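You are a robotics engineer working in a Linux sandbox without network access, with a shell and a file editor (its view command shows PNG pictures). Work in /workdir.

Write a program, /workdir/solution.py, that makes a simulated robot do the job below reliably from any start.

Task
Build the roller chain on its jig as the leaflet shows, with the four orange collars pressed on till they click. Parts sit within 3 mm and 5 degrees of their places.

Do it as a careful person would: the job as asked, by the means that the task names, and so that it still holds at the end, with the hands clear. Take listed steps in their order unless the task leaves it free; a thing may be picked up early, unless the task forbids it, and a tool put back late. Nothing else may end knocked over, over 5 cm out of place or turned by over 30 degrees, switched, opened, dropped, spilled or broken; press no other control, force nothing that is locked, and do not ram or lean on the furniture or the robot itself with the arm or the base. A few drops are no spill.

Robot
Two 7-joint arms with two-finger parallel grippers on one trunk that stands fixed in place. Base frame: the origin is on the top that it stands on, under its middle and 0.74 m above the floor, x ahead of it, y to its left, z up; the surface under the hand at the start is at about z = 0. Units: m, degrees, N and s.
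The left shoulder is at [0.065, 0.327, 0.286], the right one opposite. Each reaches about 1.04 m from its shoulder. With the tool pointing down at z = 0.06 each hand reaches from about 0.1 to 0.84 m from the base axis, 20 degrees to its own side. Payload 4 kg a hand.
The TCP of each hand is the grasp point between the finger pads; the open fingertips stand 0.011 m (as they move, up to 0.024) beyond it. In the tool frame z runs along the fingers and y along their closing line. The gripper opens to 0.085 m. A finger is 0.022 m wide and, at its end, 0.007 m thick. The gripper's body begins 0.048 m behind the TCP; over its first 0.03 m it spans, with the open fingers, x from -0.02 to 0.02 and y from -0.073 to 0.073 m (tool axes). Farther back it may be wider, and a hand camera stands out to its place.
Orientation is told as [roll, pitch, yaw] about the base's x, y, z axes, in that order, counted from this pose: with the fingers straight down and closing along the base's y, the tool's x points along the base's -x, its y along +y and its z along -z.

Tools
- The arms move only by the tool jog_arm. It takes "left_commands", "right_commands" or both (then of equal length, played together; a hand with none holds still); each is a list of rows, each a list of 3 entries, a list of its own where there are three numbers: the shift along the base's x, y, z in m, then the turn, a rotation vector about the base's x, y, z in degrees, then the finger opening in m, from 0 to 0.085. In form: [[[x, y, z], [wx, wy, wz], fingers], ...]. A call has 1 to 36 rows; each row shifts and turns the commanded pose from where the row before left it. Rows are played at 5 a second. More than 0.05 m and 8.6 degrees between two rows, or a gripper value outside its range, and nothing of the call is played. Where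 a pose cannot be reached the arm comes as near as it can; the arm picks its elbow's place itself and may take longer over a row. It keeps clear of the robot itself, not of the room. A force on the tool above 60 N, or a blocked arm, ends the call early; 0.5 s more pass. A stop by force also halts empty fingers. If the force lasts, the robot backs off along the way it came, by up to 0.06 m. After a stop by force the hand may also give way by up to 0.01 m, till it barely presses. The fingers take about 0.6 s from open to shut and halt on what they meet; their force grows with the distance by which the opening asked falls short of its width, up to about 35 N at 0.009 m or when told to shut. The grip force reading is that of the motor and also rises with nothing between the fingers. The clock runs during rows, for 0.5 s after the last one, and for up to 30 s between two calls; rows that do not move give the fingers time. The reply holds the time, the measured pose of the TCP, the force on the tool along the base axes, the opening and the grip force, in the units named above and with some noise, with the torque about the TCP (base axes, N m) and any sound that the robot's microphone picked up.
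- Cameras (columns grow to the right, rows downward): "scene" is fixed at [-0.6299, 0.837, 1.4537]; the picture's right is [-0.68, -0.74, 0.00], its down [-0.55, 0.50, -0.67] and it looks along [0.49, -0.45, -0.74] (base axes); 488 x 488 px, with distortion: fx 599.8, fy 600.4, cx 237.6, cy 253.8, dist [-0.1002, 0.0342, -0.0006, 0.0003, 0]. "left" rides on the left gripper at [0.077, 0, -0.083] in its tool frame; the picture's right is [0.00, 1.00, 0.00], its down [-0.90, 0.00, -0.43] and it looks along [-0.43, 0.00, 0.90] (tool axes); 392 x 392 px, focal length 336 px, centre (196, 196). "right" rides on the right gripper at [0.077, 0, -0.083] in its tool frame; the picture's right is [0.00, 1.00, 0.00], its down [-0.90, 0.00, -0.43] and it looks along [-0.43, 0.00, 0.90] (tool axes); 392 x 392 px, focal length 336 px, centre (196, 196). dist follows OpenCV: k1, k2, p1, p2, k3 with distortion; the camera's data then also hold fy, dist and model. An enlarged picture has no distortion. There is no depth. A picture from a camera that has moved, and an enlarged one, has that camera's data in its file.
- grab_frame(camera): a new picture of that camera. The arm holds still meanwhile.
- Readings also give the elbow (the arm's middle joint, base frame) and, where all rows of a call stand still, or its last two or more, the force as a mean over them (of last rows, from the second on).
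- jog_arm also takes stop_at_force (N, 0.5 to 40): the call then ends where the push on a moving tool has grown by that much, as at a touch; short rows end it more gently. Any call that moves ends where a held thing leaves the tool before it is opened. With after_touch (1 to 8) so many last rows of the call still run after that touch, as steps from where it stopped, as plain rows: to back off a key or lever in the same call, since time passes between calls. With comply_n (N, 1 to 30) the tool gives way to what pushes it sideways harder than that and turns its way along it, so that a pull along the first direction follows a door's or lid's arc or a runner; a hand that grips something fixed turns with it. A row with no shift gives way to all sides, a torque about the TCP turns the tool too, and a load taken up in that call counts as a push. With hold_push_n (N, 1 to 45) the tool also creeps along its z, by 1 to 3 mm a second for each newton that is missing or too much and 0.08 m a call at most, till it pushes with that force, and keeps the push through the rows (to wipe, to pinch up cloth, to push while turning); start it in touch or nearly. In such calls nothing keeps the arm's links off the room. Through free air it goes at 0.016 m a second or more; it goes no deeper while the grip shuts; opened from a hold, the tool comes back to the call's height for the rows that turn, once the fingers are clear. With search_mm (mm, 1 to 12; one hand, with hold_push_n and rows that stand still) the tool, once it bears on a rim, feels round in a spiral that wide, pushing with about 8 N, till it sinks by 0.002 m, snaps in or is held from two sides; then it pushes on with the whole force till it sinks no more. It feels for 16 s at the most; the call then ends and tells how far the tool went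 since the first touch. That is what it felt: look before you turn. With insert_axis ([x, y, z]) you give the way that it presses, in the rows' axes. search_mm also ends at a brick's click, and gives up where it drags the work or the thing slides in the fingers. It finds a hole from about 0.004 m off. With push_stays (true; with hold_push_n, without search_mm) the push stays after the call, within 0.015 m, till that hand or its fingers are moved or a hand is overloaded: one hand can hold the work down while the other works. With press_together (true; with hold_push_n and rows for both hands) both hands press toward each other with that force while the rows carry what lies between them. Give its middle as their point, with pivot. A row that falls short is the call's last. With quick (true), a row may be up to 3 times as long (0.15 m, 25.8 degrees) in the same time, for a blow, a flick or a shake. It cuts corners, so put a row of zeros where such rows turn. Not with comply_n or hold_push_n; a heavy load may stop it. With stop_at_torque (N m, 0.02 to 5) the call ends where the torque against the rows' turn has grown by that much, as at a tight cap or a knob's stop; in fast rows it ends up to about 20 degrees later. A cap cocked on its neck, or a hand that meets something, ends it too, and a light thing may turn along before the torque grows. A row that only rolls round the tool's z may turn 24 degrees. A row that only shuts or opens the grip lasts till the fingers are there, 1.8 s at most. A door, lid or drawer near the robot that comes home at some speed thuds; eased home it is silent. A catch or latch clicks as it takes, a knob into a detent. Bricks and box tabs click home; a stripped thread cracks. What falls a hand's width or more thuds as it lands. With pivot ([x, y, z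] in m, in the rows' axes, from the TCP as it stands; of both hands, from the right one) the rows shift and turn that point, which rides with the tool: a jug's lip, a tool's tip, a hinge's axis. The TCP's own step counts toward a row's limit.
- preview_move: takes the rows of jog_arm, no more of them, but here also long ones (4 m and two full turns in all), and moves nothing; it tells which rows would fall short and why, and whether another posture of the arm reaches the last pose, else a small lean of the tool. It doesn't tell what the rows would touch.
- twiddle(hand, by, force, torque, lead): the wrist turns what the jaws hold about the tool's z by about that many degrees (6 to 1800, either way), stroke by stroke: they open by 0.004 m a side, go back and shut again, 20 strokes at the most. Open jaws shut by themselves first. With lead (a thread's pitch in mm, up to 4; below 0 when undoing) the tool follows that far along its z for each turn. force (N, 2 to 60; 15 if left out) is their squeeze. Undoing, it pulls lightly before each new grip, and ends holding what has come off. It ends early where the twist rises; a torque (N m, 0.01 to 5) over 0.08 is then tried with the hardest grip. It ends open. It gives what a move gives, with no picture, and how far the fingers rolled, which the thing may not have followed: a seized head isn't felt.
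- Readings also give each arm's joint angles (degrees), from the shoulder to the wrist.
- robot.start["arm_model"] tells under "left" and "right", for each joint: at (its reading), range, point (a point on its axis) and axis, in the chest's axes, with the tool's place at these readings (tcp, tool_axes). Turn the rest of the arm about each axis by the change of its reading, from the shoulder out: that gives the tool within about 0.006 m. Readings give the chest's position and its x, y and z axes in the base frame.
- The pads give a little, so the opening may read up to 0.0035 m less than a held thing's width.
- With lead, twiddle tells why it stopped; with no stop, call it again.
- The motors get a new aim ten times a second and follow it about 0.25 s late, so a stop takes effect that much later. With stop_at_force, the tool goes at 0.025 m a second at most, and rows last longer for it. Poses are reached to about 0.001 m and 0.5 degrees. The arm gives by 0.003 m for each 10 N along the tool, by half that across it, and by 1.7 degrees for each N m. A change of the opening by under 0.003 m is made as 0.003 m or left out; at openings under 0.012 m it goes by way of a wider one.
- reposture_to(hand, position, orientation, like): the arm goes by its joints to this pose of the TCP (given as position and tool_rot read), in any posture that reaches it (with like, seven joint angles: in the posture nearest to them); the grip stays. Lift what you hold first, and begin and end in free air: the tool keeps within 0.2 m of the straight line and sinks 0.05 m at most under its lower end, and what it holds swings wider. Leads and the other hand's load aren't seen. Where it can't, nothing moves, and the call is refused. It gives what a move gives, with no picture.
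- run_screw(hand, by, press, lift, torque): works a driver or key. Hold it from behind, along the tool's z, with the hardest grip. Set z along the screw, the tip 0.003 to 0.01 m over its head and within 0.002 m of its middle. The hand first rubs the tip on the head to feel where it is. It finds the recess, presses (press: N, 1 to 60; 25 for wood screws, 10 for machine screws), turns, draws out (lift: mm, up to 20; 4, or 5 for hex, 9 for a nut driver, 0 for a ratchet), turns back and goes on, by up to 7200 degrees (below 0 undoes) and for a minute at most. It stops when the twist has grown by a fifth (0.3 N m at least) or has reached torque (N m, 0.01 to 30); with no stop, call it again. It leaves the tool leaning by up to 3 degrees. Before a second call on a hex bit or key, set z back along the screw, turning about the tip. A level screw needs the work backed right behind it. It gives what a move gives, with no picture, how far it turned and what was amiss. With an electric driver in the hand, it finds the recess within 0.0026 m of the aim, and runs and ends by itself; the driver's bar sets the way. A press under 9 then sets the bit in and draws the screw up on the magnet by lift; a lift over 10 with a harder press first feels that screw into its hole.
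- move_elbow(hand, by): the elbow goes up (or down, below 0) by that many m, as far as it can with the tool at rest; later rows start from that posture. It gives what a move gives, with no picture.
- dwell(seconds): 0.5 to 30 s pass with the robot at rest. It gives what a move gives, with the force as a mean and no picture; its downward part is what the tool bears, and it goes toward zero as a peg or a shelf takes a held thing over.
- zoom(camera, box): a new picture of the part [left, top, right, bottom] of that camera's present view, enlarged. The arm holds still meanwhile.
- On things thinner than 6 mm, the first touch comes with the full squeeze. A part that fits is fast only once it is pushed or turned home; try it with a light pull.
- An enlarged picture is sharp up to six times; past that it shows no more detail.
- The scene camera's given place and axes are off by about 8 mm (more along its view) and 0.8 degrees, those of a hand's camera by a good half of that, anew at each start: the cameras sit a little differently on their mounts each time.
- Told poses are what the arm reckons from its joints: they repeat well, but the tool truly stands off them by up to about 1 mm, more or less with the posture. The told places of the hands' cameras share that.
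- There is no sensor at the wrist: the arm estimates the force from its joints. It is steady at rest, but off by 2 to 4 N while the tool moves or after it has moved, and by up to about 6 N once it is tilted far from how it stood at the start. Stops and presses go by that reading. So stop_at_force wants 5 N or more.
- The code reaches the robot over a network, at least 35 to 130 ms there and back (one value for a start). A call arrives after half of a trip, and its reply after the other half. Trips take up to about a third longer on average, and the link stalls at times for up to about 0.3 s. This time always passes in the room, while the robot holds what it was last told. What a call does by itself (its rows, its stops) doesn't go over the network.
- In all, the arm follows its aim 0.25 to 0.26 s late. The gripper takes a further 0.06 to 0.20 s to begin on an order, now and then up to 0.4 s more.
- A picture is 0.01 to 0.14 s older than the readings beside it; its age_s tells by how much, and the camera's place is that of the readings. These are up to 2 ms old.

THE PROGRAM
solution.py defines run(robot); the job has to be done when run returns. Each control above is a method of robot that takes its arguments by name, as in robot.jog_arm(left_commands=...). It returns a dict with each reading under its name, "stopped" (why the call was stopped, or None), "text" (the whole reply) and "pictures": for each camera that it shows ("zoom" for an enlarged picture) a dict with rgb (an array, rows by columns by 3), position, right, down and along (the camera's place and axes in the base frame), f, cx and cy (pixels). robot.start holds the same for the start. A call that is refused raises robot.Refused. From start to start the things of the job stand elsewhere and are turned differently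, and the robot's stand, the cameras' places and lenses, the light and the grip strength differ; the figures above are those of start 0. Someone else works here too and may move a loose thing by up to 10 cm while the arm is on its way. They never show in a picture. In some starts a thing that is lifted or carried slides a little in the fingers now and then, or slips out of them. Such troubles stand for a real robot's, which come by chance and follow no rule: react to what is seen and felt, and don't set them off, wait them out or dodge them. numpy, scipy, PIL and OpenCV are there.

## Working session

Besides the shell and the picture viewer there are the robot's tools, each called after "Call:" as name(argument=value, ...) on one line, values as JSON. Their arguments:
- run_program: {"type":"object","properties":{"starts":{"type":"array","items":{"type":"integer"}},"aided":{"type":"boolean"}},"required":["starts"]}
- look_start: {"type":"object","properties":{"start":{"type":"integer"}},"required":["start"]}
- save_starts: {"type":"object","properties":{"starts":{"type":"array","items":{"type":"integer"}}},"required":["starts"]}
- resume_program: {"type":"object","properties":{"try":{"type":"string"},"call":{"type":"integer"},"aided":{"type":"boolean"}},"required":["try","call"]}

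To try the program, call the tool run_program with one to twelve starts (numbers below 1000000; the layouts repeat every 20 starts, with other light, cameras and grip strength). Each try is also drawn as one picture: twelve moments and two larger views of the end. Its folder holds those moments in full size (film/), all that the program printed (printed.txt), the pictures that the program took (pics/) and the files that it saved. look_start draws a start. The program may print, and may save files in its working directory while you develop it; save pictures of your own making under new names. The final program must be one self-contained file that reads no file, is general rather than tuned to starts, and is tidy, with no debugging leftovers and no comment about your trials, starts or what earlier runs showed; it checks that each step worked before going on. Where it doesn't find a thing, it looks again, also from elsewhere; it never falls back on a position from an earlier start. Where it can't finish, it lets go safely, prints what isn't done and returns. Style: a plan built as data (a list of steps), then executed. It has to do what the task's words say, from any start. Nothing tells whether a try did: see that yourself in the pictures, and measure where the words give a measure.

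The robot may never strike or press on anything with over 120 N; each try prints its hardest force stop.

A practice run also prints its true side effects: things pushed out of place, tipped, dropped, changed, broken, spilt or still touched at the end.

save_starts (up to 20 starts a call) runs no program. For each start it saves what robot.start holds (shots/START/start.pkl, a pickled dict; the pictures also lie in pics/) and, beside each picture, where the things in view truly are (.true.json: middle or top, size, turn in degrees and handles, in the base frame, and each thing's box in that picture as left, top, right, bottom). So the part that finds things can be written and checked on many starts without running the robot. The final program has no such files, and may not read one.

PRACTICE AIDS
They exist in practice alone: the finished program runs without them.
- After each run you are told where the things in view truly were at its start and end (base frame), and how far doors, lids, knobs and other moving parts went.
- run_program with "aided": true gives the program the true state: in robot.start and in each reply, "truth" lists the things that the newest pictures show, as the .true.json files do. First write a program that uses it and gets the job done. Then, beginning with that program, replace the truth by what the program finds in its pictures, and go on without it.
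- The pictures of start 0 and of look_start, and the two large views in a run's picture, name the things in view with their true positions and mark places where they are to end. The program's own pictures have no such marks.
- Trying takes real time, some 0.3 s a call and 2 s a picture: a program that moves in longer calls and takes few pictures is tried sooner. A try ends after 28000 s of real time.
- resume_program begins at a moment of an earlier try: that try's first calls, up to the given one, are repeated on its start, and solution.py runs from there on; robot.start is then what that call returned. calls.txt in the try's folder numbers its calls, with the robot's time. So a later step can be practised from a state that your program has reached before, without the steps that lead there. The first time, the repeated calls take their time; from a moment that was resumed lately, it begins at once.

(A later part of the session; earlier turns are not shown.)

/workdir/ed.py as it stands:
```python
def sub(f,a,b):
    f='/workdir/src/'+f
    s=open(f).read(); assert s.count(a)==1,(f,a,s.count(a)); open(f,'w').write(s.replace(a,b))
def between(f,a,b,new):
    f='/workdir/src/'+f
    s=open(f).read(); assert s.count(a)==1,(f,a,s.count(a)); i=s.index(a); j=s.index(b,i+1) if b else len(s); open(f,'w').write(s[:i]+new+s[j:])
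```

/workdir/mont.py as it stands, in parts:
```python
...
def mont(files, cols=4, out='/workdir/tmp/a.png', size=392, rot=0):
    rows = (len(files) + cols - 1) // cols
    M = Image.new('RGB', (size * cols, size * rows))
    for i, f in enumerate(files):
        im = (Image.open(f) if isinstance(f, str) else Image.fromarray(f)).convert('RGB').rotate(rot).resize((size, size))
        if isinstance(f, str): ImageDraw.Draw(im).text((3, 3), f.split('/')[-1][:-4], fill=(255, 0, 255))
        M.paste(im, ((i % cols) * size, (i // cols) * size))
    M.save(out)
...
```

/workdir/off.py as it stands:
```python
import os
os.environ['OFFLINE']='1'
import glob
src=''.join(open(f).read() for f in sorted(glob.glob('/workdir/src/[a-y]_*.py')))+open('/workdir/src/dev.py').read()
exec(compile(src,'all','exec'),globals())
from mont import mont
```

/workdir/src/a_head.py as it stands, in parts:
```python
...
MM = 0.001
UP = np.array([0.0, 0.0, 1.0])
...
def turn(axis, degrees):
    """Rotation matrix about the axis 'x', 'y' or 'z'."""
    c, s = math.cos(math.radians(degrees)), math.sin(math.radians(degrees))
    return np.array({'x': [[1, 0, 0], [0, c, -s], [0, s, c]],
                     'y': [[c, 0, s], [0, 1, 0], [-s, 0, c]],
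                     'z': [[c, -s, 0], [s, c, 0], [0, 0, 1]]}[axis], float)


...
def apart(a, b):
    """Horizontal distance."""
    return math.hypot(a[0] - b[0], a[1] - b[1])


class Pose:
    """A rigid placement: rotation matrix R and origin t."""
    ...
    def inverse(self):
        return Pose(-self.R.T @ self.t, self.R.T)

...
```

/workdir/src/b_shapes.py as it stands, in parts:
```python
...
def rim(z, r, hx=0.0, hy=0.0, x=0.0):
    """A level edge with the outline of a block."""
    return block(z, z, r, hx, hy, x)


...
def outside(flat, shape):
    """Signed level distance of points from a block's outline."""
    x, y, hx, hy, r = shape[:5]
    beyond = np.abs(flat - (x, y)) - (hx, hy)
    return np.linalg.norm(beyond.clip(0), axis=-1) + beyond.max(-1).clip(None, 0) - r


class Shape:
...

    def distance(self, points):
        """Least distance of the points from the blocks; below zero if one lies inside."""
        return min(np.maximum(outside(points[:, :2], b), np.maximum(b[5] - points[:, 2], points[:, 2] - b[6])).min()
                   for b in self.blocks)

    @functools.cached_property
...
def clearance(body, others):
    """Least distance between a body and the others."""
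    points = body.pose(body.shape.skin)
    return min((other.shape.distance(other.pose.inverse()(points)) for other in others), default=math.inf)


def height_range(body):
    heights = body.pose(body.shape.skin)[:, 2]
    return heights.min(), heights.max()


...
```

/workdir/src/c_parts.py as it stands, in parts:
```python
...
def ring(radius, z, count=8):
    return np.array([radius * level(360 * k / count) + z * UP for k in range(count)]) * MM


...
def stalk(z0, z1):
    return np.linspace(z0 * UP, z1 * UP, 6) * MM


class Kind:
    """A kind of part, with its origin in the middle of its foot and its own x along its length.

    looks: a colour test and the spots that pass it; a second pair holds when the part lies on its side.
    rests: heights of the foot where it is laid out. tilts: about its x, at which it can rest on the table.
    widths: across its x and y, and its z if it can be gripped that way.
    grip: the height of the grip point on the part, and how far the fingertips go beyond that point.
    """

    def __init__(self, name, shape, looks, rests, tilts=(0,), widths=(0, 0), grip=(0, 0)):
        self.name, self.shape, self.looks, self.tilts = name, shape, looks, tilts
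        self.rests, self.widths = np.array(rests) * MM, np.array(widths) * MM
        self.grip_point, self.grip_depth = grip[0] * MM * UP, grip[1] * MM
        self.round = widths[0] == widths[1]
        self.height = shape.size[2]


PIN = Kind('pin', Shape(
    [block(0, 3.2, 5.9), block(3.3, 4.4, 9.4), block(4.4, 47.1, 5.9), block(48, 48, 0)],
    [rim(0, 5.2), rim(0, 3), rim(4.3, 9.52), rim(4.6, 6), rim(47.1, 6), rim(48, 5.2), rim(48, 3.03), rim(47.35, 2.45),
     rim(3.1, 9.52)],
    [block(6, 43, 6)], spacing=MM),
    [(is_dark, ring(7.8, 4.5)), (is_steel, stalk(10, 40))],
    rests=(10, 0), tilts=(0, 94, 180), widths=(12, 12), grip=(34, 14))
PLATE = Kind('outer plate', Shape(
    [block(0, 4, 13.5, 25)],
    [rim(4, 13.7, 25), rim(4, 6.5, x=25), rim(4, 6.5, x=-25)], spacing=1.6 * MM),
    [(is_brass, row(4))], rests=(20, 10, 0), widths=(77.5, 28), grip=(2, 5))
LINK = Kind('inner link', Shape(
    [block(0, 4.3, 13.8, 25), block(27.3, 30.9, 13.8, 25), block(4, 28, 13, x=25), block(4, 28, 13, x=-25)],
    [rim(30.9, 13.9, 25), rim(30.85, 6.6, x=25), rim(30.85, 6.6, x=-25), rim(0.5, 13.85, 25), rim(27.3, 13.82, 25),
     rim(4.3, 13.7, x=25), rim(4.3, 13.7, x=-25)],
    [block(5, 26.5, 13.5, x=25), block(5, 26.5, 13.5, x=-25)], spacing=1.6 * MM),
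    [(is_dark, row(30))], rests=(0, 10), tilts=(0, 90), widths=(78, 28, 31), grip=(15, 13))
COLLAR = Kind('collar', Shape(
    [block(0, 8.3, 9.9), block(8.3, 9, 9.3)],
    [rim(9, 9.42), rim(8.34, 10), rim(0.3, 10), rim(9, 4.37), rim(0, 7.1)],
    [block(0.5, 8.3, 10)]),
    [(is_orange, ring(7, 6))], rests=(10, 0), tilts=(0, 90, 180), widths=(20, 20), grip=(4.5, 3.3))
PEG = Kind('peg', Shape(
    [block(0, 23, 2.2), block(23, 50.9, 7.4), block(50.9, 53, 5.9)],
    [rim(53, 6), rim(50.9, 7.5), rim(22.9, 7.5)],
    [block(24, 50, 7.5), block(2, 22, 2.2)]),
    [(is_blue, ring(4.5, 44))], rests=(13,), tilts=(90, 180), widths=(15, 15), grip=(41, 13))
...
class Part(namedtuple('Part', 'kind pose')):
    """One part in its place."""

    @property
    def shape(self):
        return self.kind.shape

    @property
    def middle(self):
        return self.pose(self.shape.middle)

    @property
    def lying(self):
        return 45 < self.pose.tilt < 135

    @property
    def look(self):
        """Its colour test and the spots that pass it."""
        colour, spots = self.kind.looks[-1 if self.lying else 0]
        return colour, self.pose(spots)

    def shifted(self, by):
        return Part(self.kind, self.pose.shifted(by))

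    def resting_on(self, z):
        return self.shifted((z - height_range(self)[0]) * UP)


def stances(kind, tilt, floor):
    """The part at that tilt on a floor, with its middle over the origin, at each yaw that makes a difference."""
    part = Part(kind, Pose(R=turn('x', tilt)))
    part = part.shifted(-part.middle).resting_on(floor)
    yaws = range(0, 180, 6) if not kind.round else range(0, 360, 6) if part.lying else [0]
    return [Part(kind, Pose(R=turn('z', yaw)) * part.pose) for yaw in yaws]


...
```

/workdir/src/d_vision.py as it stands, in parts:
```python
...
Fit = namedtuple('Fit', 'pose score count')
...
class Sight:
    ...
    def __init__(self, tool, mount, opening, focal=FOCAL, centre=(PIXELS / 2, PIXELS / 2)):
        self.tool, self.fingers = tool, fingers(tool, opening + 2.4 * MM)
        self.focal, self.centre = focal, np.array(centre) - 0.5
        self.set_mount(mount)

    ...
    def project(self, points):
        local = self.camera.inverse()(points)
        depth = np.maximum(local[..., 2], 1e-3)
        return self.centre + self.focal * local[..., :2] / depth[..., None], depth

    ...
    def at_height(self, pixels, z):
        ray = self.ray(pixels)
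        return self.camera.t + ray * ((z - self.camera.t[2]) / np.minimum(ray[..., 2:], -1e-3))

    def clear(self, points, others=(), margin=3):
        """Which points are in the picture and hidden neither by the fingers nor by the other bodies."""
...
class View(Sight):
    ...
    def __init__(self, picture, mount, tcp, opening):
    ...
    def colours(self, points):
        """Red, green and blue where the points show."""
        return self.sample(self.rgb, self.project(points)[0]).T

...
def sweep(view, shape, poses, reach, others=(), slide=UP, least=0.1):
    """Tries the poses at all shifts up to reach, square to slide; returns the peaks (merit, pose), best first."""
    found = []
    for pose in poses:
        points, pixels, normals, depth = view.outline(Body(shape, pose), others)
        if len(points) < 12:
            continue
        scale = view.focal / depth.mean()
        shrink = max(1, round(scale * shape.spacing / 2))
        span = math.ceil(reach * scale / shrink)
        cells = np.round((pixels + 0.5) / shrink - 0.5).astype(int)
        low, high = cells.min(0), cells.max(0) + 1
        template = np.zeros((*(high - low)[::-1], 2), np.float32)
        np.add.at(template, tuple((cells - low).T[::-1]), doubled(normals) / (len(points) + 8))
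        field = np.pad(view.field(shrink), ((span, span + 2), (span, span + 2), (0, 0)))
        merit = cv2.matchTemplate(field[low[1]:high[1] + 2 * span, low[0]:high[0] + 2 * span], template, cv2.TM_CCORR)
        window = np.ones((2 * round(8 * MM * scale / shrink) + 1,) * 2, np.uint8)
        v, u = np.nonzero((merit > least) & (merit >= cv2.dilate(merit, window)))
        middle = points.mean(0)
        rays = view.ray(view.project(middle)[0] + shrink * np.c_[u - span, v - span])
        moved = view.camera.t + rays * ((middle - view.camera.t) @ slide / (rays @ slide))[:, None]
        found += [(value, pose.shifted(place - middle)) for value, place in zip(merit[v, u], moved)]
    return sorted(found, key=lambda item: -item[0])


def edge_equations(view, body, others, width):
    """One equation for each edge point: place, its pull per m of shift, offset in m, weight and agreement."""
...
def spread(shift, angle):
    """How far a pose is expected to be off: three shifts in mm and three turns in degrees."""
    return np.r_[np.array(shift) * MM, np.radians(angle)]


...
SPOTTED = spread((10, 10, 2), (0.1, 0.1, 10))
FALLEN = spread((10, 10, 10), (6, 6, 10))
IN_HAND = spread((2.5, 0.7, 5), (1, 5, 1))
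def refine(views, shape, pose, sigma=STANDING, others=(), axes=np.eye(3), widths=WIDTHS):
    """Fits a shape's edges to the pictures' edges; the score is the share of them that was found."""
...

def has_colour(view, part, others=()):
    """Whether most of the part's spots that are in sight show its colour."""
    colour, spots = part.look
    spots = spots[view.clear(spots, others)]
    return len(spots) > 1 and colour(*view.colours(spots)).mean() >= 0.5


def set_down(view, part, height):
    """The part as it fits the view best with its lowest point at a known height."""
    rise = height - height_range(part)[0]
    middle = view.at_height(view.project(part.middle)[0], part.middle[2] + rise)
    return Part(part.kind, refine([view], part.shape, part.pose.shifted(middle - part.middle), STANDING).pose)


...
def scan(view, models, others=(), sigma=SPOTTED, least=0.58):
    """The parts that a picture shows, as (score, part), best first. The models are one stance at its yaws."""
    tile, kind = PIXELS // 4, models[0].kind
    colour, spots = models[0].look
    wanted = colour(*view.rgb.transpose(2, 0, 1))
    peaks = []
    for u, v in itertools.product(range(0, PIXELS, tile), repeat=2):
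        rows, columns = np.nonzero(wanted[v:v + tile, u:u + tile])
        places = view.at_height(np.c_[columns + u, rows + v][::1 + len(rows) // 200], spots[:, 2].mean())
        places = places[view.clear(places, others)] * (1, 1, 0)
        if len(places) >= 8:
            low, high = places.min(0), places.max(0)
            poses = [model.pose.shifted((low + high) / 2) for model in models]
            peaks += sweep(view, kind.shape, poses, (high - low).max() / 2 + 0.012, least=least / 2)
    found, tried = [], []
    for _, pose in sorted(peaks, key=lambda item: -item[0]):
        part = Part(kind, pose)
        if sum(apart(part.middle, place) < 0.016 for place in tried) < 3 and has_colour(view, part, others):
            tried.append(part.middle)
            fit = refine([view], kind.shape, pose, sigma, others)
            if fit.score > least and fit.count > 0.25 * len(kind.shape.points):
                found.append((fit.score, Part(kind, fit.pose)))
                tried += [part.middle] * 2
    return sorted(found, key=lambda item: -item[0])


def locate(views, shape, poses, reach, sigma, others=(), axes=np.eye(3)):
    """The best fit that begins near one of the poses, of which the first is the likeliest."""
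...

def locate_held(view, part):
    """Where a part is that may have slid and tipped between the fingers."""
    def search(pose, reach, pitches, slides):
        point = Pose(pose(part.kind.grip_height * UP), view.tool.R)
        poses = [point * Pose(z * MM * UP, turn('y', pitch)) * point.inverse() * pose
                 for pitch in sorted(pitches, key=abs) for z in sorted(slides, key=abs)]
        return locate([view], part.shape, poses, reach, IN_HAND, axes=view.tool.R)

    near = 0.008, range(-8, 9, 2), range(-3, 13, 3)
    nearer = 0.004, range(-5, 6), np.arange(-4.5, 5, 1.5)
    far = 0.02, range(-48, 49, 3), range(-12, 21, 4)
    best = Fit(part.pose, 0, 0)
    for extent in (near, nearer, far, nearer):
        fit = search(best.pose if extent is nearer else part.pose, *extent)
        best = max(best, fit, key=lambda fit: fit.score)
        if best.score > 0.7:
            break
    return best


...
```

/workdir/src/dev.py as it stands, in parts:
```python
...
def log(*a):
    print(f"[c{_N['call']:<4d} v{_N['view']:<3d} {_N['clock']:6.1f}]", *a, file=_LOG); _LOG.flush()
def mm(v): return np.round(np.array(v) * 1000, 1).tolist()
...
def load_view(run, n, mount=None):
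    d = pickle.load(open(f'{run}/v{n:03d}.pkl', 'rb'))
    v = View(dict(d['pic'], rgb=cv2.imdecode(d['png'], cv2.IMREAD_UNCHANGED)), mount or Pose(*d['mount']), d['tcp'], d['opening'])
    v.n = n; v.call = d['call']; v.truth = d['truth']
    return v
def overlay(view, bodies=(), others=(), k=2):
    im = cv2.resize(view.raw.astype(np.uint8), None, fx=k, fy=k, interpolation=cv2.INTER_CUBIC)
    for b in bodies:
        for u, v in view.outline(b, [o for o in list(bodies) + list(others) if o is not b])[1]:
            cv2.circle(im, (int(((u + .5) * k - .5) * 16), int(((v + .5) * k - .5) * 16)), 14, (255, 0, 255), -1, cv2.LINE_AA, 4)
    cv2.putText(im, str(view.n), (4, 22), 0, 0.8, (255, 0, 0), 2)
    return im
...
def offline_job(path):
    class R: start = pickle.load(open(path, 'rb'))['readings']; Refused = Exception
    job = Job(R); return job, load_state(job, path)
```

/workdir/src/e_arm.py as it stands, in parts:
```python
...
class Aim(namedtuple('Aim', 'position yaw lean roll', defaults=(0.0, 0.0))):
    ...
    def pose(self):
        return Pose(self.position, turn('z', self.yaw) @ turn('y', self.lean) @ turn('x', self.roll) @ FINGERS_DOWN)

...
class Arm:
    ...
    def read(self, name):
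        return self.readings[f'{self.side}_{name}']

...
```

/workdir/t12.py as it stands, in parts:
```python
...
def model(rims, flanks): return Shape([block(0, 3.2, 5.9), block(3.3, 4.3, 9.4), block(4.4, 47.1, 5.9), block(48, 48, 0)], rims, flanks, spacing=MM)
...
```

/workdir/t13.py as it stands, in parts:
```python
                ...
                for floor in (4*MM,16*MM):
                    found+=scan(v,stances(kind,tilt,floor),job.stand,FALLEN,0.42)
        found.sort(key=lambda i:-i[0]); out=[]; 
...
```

View /workdir/tmp/a.png

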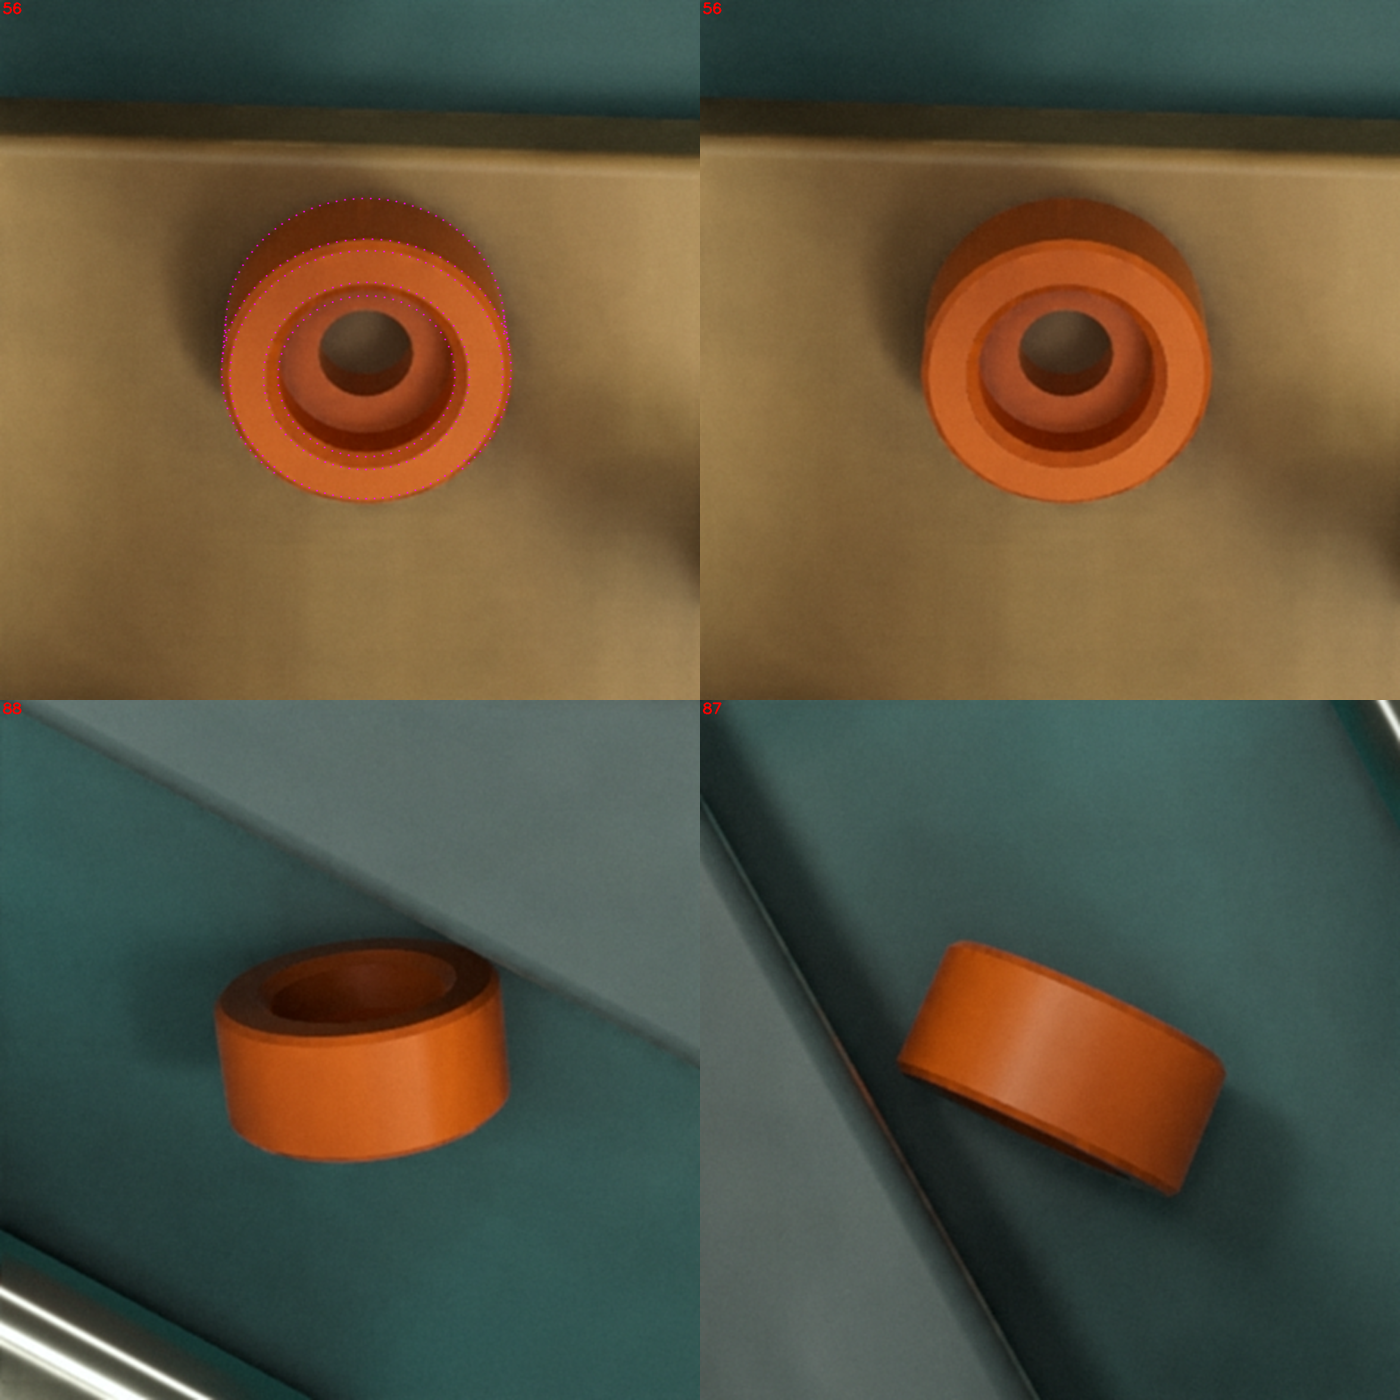

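```bash
cd /workdir; python3 - <<'E'
from ed import *
sub('c_parts.py',"[rim(9, 9.42), rim(8.34, 10), rim(0.3, 10), rim(9, 4.37), rim(0, 7.1)],","[rim(9, 9.42), rim(8.34, 10), rim(0.5, 10), rim(9, 4.37), rim(0, 6.95), rim(0, 9.5)],")
sub('c_parts.py',"""    looks: a colour test and the spots that pass it; a second pair holds when the part lies on its side.
""","""    marks: colour tests, each with the spots that pass it; lying_marks, if other, when the part is on its side.
""")
sub('c_parts.py',"""    def __init__(self, name, shape, looks, rests, tilts=(0,), widths=(0, 0), grip=(0, 0)):
        self.name, self.shape, self.looks, self.tilts = name, shape, looks, tilts
""","""    def __init__(self, name, shape, marks, rests, tilts=(0,), widths=(0, 0), grip=(0, 0), lying_marks=None):
        self.name, self.shape, self.tilts = name, shape, tilts
        self.marks, self.lying_marks = marks, lying_marks or marks
""")
sub('c_parts.py',"    [(is_dark, ring(7.8, 4.5)), (is_steel, stalk(10, 40))],\n    rests=(10, 0), tilts=(0, 94, 180), widths=(12, 12), grip=(34, 14))",
"    [(is_dark, ring(7.8, 4.5))], rests=(10, 0), tilts=(0, 94, 180), widths=(12, 12), grip=(34, 14),\n    lying_marks=[(is_steel, stalk(10, 40)), (is_dark, ring(8.4, 3.7, 16))])")
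between('c_parts.py','''    @property
    def look(self):''','    def shifted(self, by):','''    @property
    def marks(self):
        marks = self.kind.lying_marks if self.lying else self.kind.marks
        return [(colour, self.pose(spots)) for colour, spots in marks]

''')
between('d_vision.py','def has_colour','def set_down','''def shows(view, marks, others=()):
    """Whether, for each mark, most of the spots that are in sight have its colour."""
    seen = [(colour, spots[view.clear(spots, others)]) for colour, spots in marks]
    return all(len(spots) > 1 and colour(*view.colours(spots)).mean() >= 0.5 for colour, spots in seen)


''')
sub('d_vision.py',"    colour, spots = models[0].look\n","    colour, spots = models[0].marks[0]\n")
between('d_vision.py',"        if sum(apart(part.middle, place) < 0.016 for place in tried) < 3","    return sorted(found, key=lambda item: -item[0])\n\n\ndef locate(",'''        if sum(apart(part.middle, place) < 0.016 for place in tried) < 4 and shows(view, part.marks[:1], others):
            tried.append(part.middle)
            fit = refine([view], kind.shape, pose, sigma, others)
            part = Part(kind, fit.pose)
            if fit.score > least and fit.count > 0.25 * len(kind.shape.points) and shows(view, part.marks, others):
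                found.append((fit.score, part))
                tried += [part.middle] * 2
''')
sub('d_vision.py',"FALLEN = spread((10, 10, 10), (6, 6, 10))","GLIMPSED = spread((10, 10, 3), (4, 4, 10))\nFALLEN = spread((10, 10, 10), (6, 6, 10))")
E
sed -i 's/job.stand,FALLEN,0.42/job.stand,GLIMPSED,0.42/; s/out\[:7\]/out[:5]/' t13.py
(python3 t13.py 22,24 pin,collar > tmp/o1.txt &  python3 t13.py 25,27 pin,collar > tmp/o2.txt; wait); cat tmp/o1.txt tmp/o2.txt
```

```text
22 36 pin 37s truth tilts [(90, True), (0, False), (0, True), (0, True)]
     0.81 [262.0, 522.0, 30.1] 1 TRUE tilt 0 err [-1.0, 2.0, -3.9]
     0.76 [239.8, 474.4, 30.5] 1 TRUE tilt 0 err [-1.2, 1.4, -3.5]
     0.72 [283.9, 362.4, 15.2] 91 TRUE tilt 90 err [-1.1, 0.4, -8.8]
     0.51 [281.1, 343.0, 12.5] 94 
     0.48 [261.1, 351.8, 4.8] 90 
22 43 collar 1s truth tilts [(0, True), (0, False)]
     0.71 [213.0, 224.8, 7.8] 0 TRUE tilt 0 err [0.0, -0.2, 2.8]
22 65 pin 38s truth tilts [(90, True), (94, True), (0, False), (0, False)]
     0.78 [290.4, 274.0, 7.9] 93 TRUE tilt 94 err [0.4, 0.0, -18.1]
     0.69 [292.2, 273.2, 23.0] 92 TRUE tilt 94 err [2.2, -0.8, -3.0]
     0.57 [284.2, 365.1, 13.4] 93 TRUE tilt 90 err [-0.8, 3.1, -10.6]
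     0.51 [281.1, 348.1, 11.8] 95 TRUE tilt 90 err [-3.9, -13.9, -12.2]
     0.48 [264.1, 272.6, 24.9] 95 
22 79 collar 7s truth tilts [(0, False), (180, True)]
     0.81 [210.3, 464.3, 10.7] 169 TRUE tilt 180 err [-1.7, 0.3, -4.3]
     0.72 [189.4, 497.2, 9.8] 2 
     0.7 [211.9, 544.7, 10.5] 2 
     0.68 [199.6, 461.7, 20.2] 90 TRUE tilt 180 err [-12.4, -2.3, 5.2]
     0.48 [198.2, 462.5, 8.3] 89 TRUE tilt 180 err [-13.8, -1.5, -6.7]
22 95 collar 10s truth tilts []
     0.86 [208.3, 391.4, 9.0] 172 
     0.84 [210.8, 464.9, 10.8] 169 
     0.7 [189.6, 497.8, 9.2] 3 
     0.46 [205.3, 398.1, 26.1] 85 
24 36 pin 38s truth tilts [(94, True), (0, False), (0, False), (0, False)]
     0.56 [347.7, 79.1, 7.5] 94 TRUE tilt 94 err [0.7, 1.1, -0.5]
     0.51 [325.1, 106.3, 12.2] 90 
     0.5 [281.6, 107.5, 24.9] 91 
     0.49 [281.4, 160.6, 10.7] 91 
     0.48 [282.1, -55.8, 25.4] 92 
24 52 collar 11s truth tilts [(180, True), (0, True)]
     0.87 [310.1, 247.0, 11.1] 177 TRUE tilt 180 err [0.1, -0.0, -3.9]
     0.71 [241.6, 313.8, 7.9] 3 
     0.69 [270.6, 358.3, 8.6] 2 
     0.69 [299.4, 401.0, 12.7] 2 TRUE tilt 0 err [-0.6, 1.0, -2.3]
     0.5 [277.1, 352.1, 25.3] 91 
24 67 pin 47s truth tilts [(94, True), (0, False), (0, False), (94, True)]
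     0.71 [253.2, 99.2, 6.2] 91 TRUE tilt 94 err [-1.8, 0.2, -19.8]
     0.62 [347.5, 78.9, 5.6] 95 TRUE tilt 94 err [0.5, 0.9, -2.4]
     0.61 [254.2, 99.0, 19.5] 90 TRUE tilt 94 err [-0.8, -0.0, -6.5]
     0.55 [277.3, 104.8, 10.9] 93 
     0.52 [281.2, 147.3, 14.0] 94 
24 83 collar 7s truth tilts [(180, True), (90, True)]
     0.76 [310.3, 248.0, 15.3] 178 TRUE tilt 180 err [0.3, 1.0, 0.3]
     0.67 [313.7, 85.5, 14.1] 89 TRUE tilt 90 err [-0.3, 1.5, 4.1]
     0.66 [377.1, 273.0, 34.2] 90 
     0.66 [367.1, 257.0, 35.4] 92 
     0.59 [384.5, 283.5, 25.3] 87 
24 99 pin 53s truth tilts [(94, True), (94, True), (0, False), (94, True)]
     0.68 [253.1, 98.1, 3.3] 91 
     0.66 [253.6, 98.2, 21.3] 89 TRUE tilt 94 err [-1.4, -0.8, -4.7]
     0.55 [277.4, 82.7, 11.4] 95 
     0.55 [347.6, 78.3, 5.3] 96 TRUE tilt 94 err [0.6, -0.7, -2.7]
     0.53 [278.4, 84.9, 24.3] 94 
24 106 collar 3s truth tilts [(180, False), (90, True)]
     0.74 [311.6, 252.7, 5.6] 178 TRUE tilt 180 err [1.6, 5.7, -9.4]
     0.67 [202.7, 84.3, 3.6] 1 
     0.66 [318.7, 74.1, 9.6] 90 TRUE tilt 90 err [0.7, 0.1, -0.4]
25 35 pin 54s truth tilts [(94, True), (0, False), (0, False), (0, False)]
     0.87 [258.1, 394.6, 4.8] 93 
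     0.72 [258.4, 394.8, 17.6] 93 TRUE tilt 94 err [0.4, -0.2, -8.4]
     0.51 [258.6, 365.0, 13.4] 94 
     0.49 [259.4, 360.1, 25.8] 94 
     0.49 [258.6, 347.0, 14.7] 94 
25 49 collar 2s truth tilts [(0, False), (0, False)]
     0.73 [223.4, 580.6, 10.4] 3 
     0.6 [157.7, 404.5, 9.0] 90 
     0.49 [161.7, 406.8, 21.3] 90 
25 63 pin 49s truth tilts [(94, True), (0, False), (94, True), (0, True)]
     0.85 [223.2, 694.5, 35.1] 8 TRUE tilt 0 err [1.2, -2.5, 1.1]
     0.77 [272.3, 606.0, 33.3] 0 TRUE tilt 0 err [0.3, 1.0, -0.7]
     0.7 [298.4, 535.6, 4.7] 93 TRUE tilt 94 err [0.4, 0.6, -3.3]
     0.49 [234.5, 411.9, 13.7] 94 
     0.48 [294.6, 537.5, 23.9] 93 TRUE tilt 94 err [-3.4, 2.5, 15.9]
25 77 collar 4s truth tilts [(0, False), (0, False)]
     0.79 [226.0, 387.1, 3.3] 171 
     0.72 [158.1, 404.7, 7.7] 90 
     0.6 [228.1, 387.5, 15.4] 7 
     0.57 [235.3, 381.1, 22.9] 84 
     0.5 [162.5, 405.3, 19.1] 90 
25 91 pin 48s truth tilts [(94, True), (107, True), (94, True), (0, True)]
     0.83 [271.0, 604.5, 30.9] 6 TRUE tilt 0 err [-1.0, -0.5, -3.1]
     0.52 [296.4, 535.9, 7.7] 95 TRUE tilt 94 err [-1.6, 0.9, -0.3]
     0.47 [265.7, 539.1, 10.6] 90 TRUE tilt 107 err [18.7, -2.9, -2.4]
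     0.47 [247.0, 539.4, 25.0] 95 TRUE tilt 107 err [0.0, -2.6, 12.0]
     0.46 [235.2, 522.9, 21.9] 89 
27 36 pin 54s truth tilts [(94, True), (0, False), (0, False), (0, False)]
     0.69 [288.7, 96.9, 26.7] 96 TRUE tilt 94 err [-0.3, -0.1, 1.7]
     0.64 [288.1, 97.0, 10.3] 90 TRUE tilt 94 err [-0.9, -0.0, -14.7]
     0.53 [259.0, 96.5, 21.6] 96 
     0.51 [257.6, 45.7, 12.0] 96 
     0.51 [259.0, -15.3, 25.4] 96 
27 52 collar 6s truth tilts [(0, False), (0, False)]
     0.85 [258.9, 117.3, 22.3] 170 
27 75 pin 54s truth tilts [(94, True), (0, False), (0, True), (94, True)]
     0.83 [375.2, 345.6, 34.7] 0 TRUE tilt 0 err [-0.8, -0.4, 0.7]
     0.7 [316.9, 227.0, 27.3] 91 
     0.69 [339.6, 218.9, 19.2] 94 TRUE tilt 94 err [-0.4, -0.1, 11.2]
     0.6 [357.4, 201.0, 33.0] 91 
     0.54 [357.7, 201.5, 15.7] 91 
27 90 collar 18s truth tilts [(180, True), (0, True)]
     0.89 [251.7, 226.9, 4.1] 174 TRUE tilt 180 err [-0.3, -0.1, -0.9]
     0.84 [260.7, 115.6, 20.2] 179 
     0.78 [373.1, 265.6, 13.6] 87 
     0.76 [313.7, 387.8, 19.4] 1 TRUE tilt 0 err [-0.3, -2.2, 4.4]
     0.75 [321.2, 339.9, 11.6] 2 
27 96 pin 59s truth tilts [(94, True), (94, True), (0, False), (94, True)]
     0.9 [374.6, 344.6, 34.3] 5 TRUE tilt 0 err [-1.4, -1.4, 0.3]
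     0.65 [281.4, 142.7, 30.4] 91 
     0.61 [390.2, 167.6, 6.7] 95 TRUE tilt 94 err [-0.8, 0.6, -1.3]
     0.61 [329.9, 226.5, 13.1] 93 TRUE tilt 94 err [-0.1, -0.5, 5.1]
     0.6 [281.3, 136.4, 19.9] 91 
27 103 collar 18s truth tilts []
     0.84 [252.3, 226.8, 4.2] 179 
     0.82 [261.0, 116.3, 22.4] 178 
     0.79 [313.9, 391.0, 13.1] 2 
     0.65 [247.5, 249.1, 8.8] 91 
     0.48 [439.4, 274.4, 12.5] 91 
```

```bash
cd /workdir; python3 - <<'E'
from ed import *
sub('b_shapes.py','''    def distance(self, points):
        """Least distance of the points from the blocks; below zero if one lies inside."""
        return min(np.maximum(outside(points[:, :2], b), np.maximum(b[5] - points[:, 2], points[:, 2] - b[6])).min()
                   for b in self.blocks)
''','''    def distances(self, points):
        """How far the points are from the blocks; below zero for those inside."""
        heights = points[:, 2]
        return np.min([np.maximum(outside(points[:, :2], b), np.maximum(b[5] - heights, heights - b[6]))
                       for b in self.blocks], axis=0)
''')
sub('b_shapes.py',"return min((other.shape.distance(other.pose.inverse()(points)) for other in others), default=math.inf)","return min((other.shape.distances(other.pose.inverse()(points)).min() for other in others), default=math.inf)")
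sub('c_parts.py','''    def resting_on(self, z):
        return self.shifted((z - height_range(self)[0]) * UP)
''','''    def resting_on(self, z):
        return self.shifted((z - height_range(self)[0]) * UP)

    def turned(self, R):
        """Turned about its middle."""
        return Part(self.kind, Pose(self.middle, R) * Pose(-self.middle) * self.pose)

    def reversed(self):
        """In the same place, with head and foot changed over."""
        return Part(self.kind, self.pose * Pose(self.kind.height * UP, turn('x', 180)))
''')
s=open('/workdir/src/c_parts.py').read()
s+='''

def clash(part, other):
    """Whether a part that seems to show is only another view of a known one, or would reach into it."""
    if part.kind is other.kind and apart(part.middle, other.middle) < 0.008:
        return abs(part.middle[2] - other.middle[2]) < 0.02
    return (other.shape.distances((other.pose.inverse() * part.pose)(part.shape.skin)) < -1.5 * MM).mean() > 0.08
'''
open('/workdir/src/c_parts.py','w').write(s)
sub('d_vision.py','def locate_held(','''def identify(view, glimpse, floors, known):
    """The part near a glimpsed one, however it lies and on whichever floor, with its score."""
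    kind, pixel = glimpse.kind, view.project(glimpse.middle)[0]
    rocks = [turn('x', a) @ turn('y', b) for a, b in itertools.product((0, -8, 8, -16, 16), repeat=2)]

    def merit(fit):
        part = Part(kind, fit.pose)
        plausible = part.middle[2] > -3 * MM and not any(clash(part, other) for other in known)
        return fit.score * (plausible and shows(view, part.marks, known))

    fits = []
    for tilt in {0, *kind.tilts}:
        rough = []
        for floor in floors:
            models = stances(kind, tilt, floor)
            place = view.at_height(pixel, models[0].middle[2]) * (1, 1, 0)
            peaks = sweep(view, kind.shape, [model.pose.shifted(place) for model in models], 0.025)
            rough += [refine([view], kind.shape, pose, FALLEN, known) for _, pose in peaks[:6]]
        for fit in sorted(rough, key=lambda fit: -merit(fit) - fit.score)[:2]:
            for _ in range(2):
                fits.append(fit)
                poses = [Part(kind, fit.pose).turned(R).pose for R in rocks]
                fit = locate([view], kind.shape, poses, 0.005, FALLEN, known)
            fits.append(fit)
    best = max(fits, key=merit, default=Fit(glimpse.pose, 0, 0))
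    return merit(best), Part(kind, best.pose)


def locate_held(''')
E
cat > t15.py <<'E'
from off import *
import re,sys,time
KN={'pin':PIN,'peg':PEG,'collar':COLLAR,'inner link':LINK,'outer plate':PLATE}
rng=np.random.default_rng(0)
ims=[]
for s in map(int,sys.argv[1].split(',')):
    run=f'runs/019_start{s}'
    job,_=offline_job(glob.glob(run+'/state_*.pkl')[0])
    for l in open(run+'/log.txt'):
        m=re.search(r"DROP ([a-z ]+) \[.*'centre': (\[[^]]*\]).*'tilt': (\d+)",l)
        if m: kind=KN[m[1]]; c=np.array(eval(m[2])); tilt=int(m[3])
        m=re.search(r'CLOSE (\d+)',l)
        if not m: continue
        v=load_view(run,int(m[1]))
        g=Part(kind,Pose(c-kind.shape.middle+rng.uniform(-1,1,3)*(0.006,0.006,0.004)))
        t0=time.time()
        sc,p=identify(v,g,(0,0.009,0.018),list(job.built.values()))
        print(s,m[1],kind.name,f'{time.time()-t0:.0f}s',round(sc,2),'err',mm(p.middle-c),'tilt',round(p.pose.tilt),tilt,'low',mm(height_range(p)[0]))
        ims.append(overlay(v,[p],k=1))
mont(ims,7,f'tmp/{sys.argv[2]}.png',260)
E
(python3 t15.py 22,24 a > tmp/o1.txt &  python3 t15.py 25,27 b > tmp/o2.txt; wait); cat tmp/o1.txt tmp/o2.txt
```

```text
22 40 pin 5s 0.65 err [-0.6, 0.8, -2.2] tilt 91 90 low 12.7
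22 53 inner link 4s 0.87 err [-0.2, 0.6, 0.2] tilt 16 164 low -0.2
22 54 inner link 4s 0.64 err [4.7, 0.3, -1.1] tilt 21 164 low -1.2
22 61 outer plate 1s 0.95 err [-0.2, 0.5, -0.8] tilt 0 0 low -0.8
22 62 outer plate 1s 0.94 err [0.2, 0.5, -1.0] tilt 1 0 low -1.3
22 69 pin 5s 0.62 err [-0.1, 0.6, -2.6] tilt 94 94 low 15.9
22 76 peg 4s 0.8 err [-0.6, -0.0, -2.0] tilt 0 0 low 11.5
22 89 inner link 3s 0.62 err [-14.7, 18.0, 1.6] tilt 88 74 low -0.8
22 90 inner link 4s 0.75 err [-2.2, -0.8, 2.0] tilt 107 74 low 2.0
24 40 pin 5s 0.21 err [-9.6, 4.0, 34.3] tilt 168 94 low 18.5
24 41 pin 4s 0.58 err [0.9, 1.3, -1.7] tilt 94 94 low -1.8
24 48 peg 4s 0.69 err [-0.4, -0.1, -2.6] tilt 87 90 low -1.9
24 49 peg 4s 0.78 err [-0.1, 0.5, -0.3] tilt 91 90 low 0.3
24 56 collar 4s 0.89 err [-0.4, 0.6, 0.1] tilt 180 180 low 10.6
24 63 outer plate 1s 0.96 err [0.0, 0.2, -0.0] tilt 0 0 low -0.3
24 64 outer plate 1s 0.96 err [-0.4, 0.3, -0.2] tilt 0 0 low -0.2
24 71 pin 5s 0.65 err [17.9, 23.6, 7.5] tilt 24 94 low 9.2
24 72 pin 5s 0.6 err [0.2, 0.0, -1.5] tilt 94 94 low 16.9
24 79 peg 4s 0.79 err [0.7, 0.7, -1.1] tilt 91 90 low 17.4
24 80 peg 4s 0.71 err [1.1, 0.9, -0.9] tilt 90 90 low 17.9
24 87 collar 3s 0.77 err [0.3, -0.1, 1.6] tilt 87 90 low 1.8
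24 88 collar 3s 0.82 err [-0.6, -0.3, 1.4] tilt 90 90 low 1.8
24 95 inner link 3s 0.74 err [0.9, 0.3, 2.0] tilt 88 90 low 19.0
24 96 inner link 4s 0.69 err [-0.0, 0.3, 0.2] tilt 90 90 low 17.9
24 103 pin 5s 0.68 err [1.2, 1.0, -2.4] tilt 97 94 low 15.3
24 110 collar 3s 0.82 err [0.4, 0.2, 3.0] tilt 91 90 low 3.4
24 111 collar 4s 0.79 err [-0.5, 0.6, 1.9] tilt 90 90 low 2.3
25 45 peg 4s 0.73 err [0.6, 0.4, 0.1] tilt 90 90 low 9.8
25 46 peg 4s 0.78 err [0.5, 0.7, -0.2] tilt 90 90 low 9.6
25 53 collar 4s 0.94 err [-0.5, -0.2, -0.8] tilt 4 0 low 8.9
25 54 collar 3s 0.85 err [0.0, 0.0, -0.5] tilt 0 0 low 10.0
25 67 pin 5s 0.7 err [19.5, 2.7, 5.1] tilt 90 94 low 3.6
25 68 pin 4s 0.73 err [-0.1, 0.7, -1.8] tilt 94 94 low -1.6
25 81 collar 3s 0.94 err [-0.2, -0.3, -0.6] tilt 3 0 low 9.4
25 82 collar 4s 0.86 err [0.0, -0.2, -0.6] tilt 0 0 low 9.9
25 95 pin 5s 0.72 err [30.9, -3.5, 26.2] tilt 88 107 low 29.3
27 40 pin 5s 0.69 err [15.3, -9.7, -20.0] tilt 90 94 low -3.9
27 41 pin 5s 0.67 err [0.3, 0.5, -0.7] tilt 94 94 low 16.7
27 48 peg 4s 0.89 err [0.2, -0.3, -0.1] tilt 178 180 low 0.3
27 49 peg 4s 0.8 err [0.0, -0.2, -0.9] tilt 180 180 low -0.4
27 56 collar 4s 0.94 err [-0.9, 1.2, 0.6] tilt 0 0 low 11.1
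27 63 inner link 3s 0.0 err [5.7, 17.6, 1.0] tilt 0 0 low 0.5
27 64 inner link 2s 0.0 err [14.2, 4.9, 11.8] tilt 1 0 low 11.1
27 71 outer plate 1s 0.95 err [-0.6, 0.9, -0.2] tilt 0 0 low 17.7
27 72 outer plate 1s 0.88 err [-1.0, 0.2, -0.1] tilt 1 0 low 17.7
27 79 pin 5s 0.69 err [-0.2, 0.3, -0.8] tilt 94 94 low -0.8
27 86 peg 4s 0.89 err [0.1, -0.5, -0.1] tilt 179 180 low 0.3
27 87 peg 3s 0.8 err [0.1, -0.4, -1.0] tilt 180 180 low -0.5
27 100 pin 4s 0.69 err [-0.0, -0.2, -0.8] tilt 94 94 low -0.6
```

```bash
cd /workdir; python3 - <<'E'
from ed import *
sub('d_vision.py',"""        plausible = part.middle[2] > -3 * MM and not any(clash(part, other) for other in known)
""","""        plausible = (height_range(part)[0] > -5 * MM and view.clear(part.pose(part.shape.skin)).mean() > 0.8
                     and not any(clash(part, other) for other in known))
""")
E
(python3 t15.py 22,24 a > tmp/o1.txt &  python3 t15.py 25,27 b > tmp/o2.txt; wait); cat tmp/o1.txt tmp/o2.txt | grep -E "pin|link"
```

```text
22 40 pin 6s 0.65 err [-0.6, 0.8, -2.2] tilt 91 90 low 12.7
22 53 inner link 4s 0.89 err [-0.3, 0.7, -0.0] tilt 16 164 low -0.4
22 54 inner link 4s 0.64 err [4.7, 0.3, -1.1] tilt 21 164 low -1.2
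22 69 pin 6s 0.62 err [-0.1, 0.6, -2.6] tilt 94 94 low 15.9
22 89 inner link 4s 0.35 err [0.2, 3.9, -4.1] tilt 90 74 low -1.7
22 90 inner link 4s 0.75 err [-2.2, -0.8, 2.0] tilt 107 74 low 2.0
24 40 pin 5s 0.21 err [-9.6, 4.0, 34.3] tilt 168 94 low 18.5
24 41 pin 4s 0.58 err [0.9, 1.3, -1.7] tilt 94 94 low -1.8
24 71 pin 5s 0.48 err [-23.4, 11.9, -15.6] tilt 85 94 low -0.6
24 72 pin 5s 0.6 err [0.2, 0.0, -1.5] tilt 94 94 low 16.9
24 95 inner link 4s 0.74 err [0.9, 0.3, 2.0] tilt 88 90 low 19.0
24 96 inner link 4s 0.69 err [-0.0, 0.3, 0.2] tilt 90 90 low 17.9
24 103 pin 6s 0.68 err [1.2, 1.0, -2.4] tilt 97 94 low 15.3
25 67 pin 6s 0.17 err [3.3, 17.3, 14.1] tilt 0 94 low -1.9
25 68 pin 5s 0.73 err [-0.1, 0.7, -1.8] tilt 94 94 low -1.6
25 95 pin 5s 0.47 err [25.6, 5.4, 5.5] tilt 92 107 low 10.0
27 40 pin 5s 0.69 err [15.3, -9.7, -20.0] tilt 90 94 low -3.9
27 41 pin 5s 0.67 err [0.3, 0.5, -0.7] tilt 94 94 low 16.7
27 63 inner link 3s 0.0 err [5.7, 17.6, 1.0] tilt 0 0 low 0.5
27 64 inner link 3s 0.0 err [14.2, 4.9, 11.8] tilt 1 0 low 11.1
27 79 pin 5s 0.69 err [-0.2, 0.3, -0.8] tilt 94 94 low -0.8
27 100 pin 5s 0.69 err [-0.0, -0.2, -0.8] tilt 94 94 low -0.6
```

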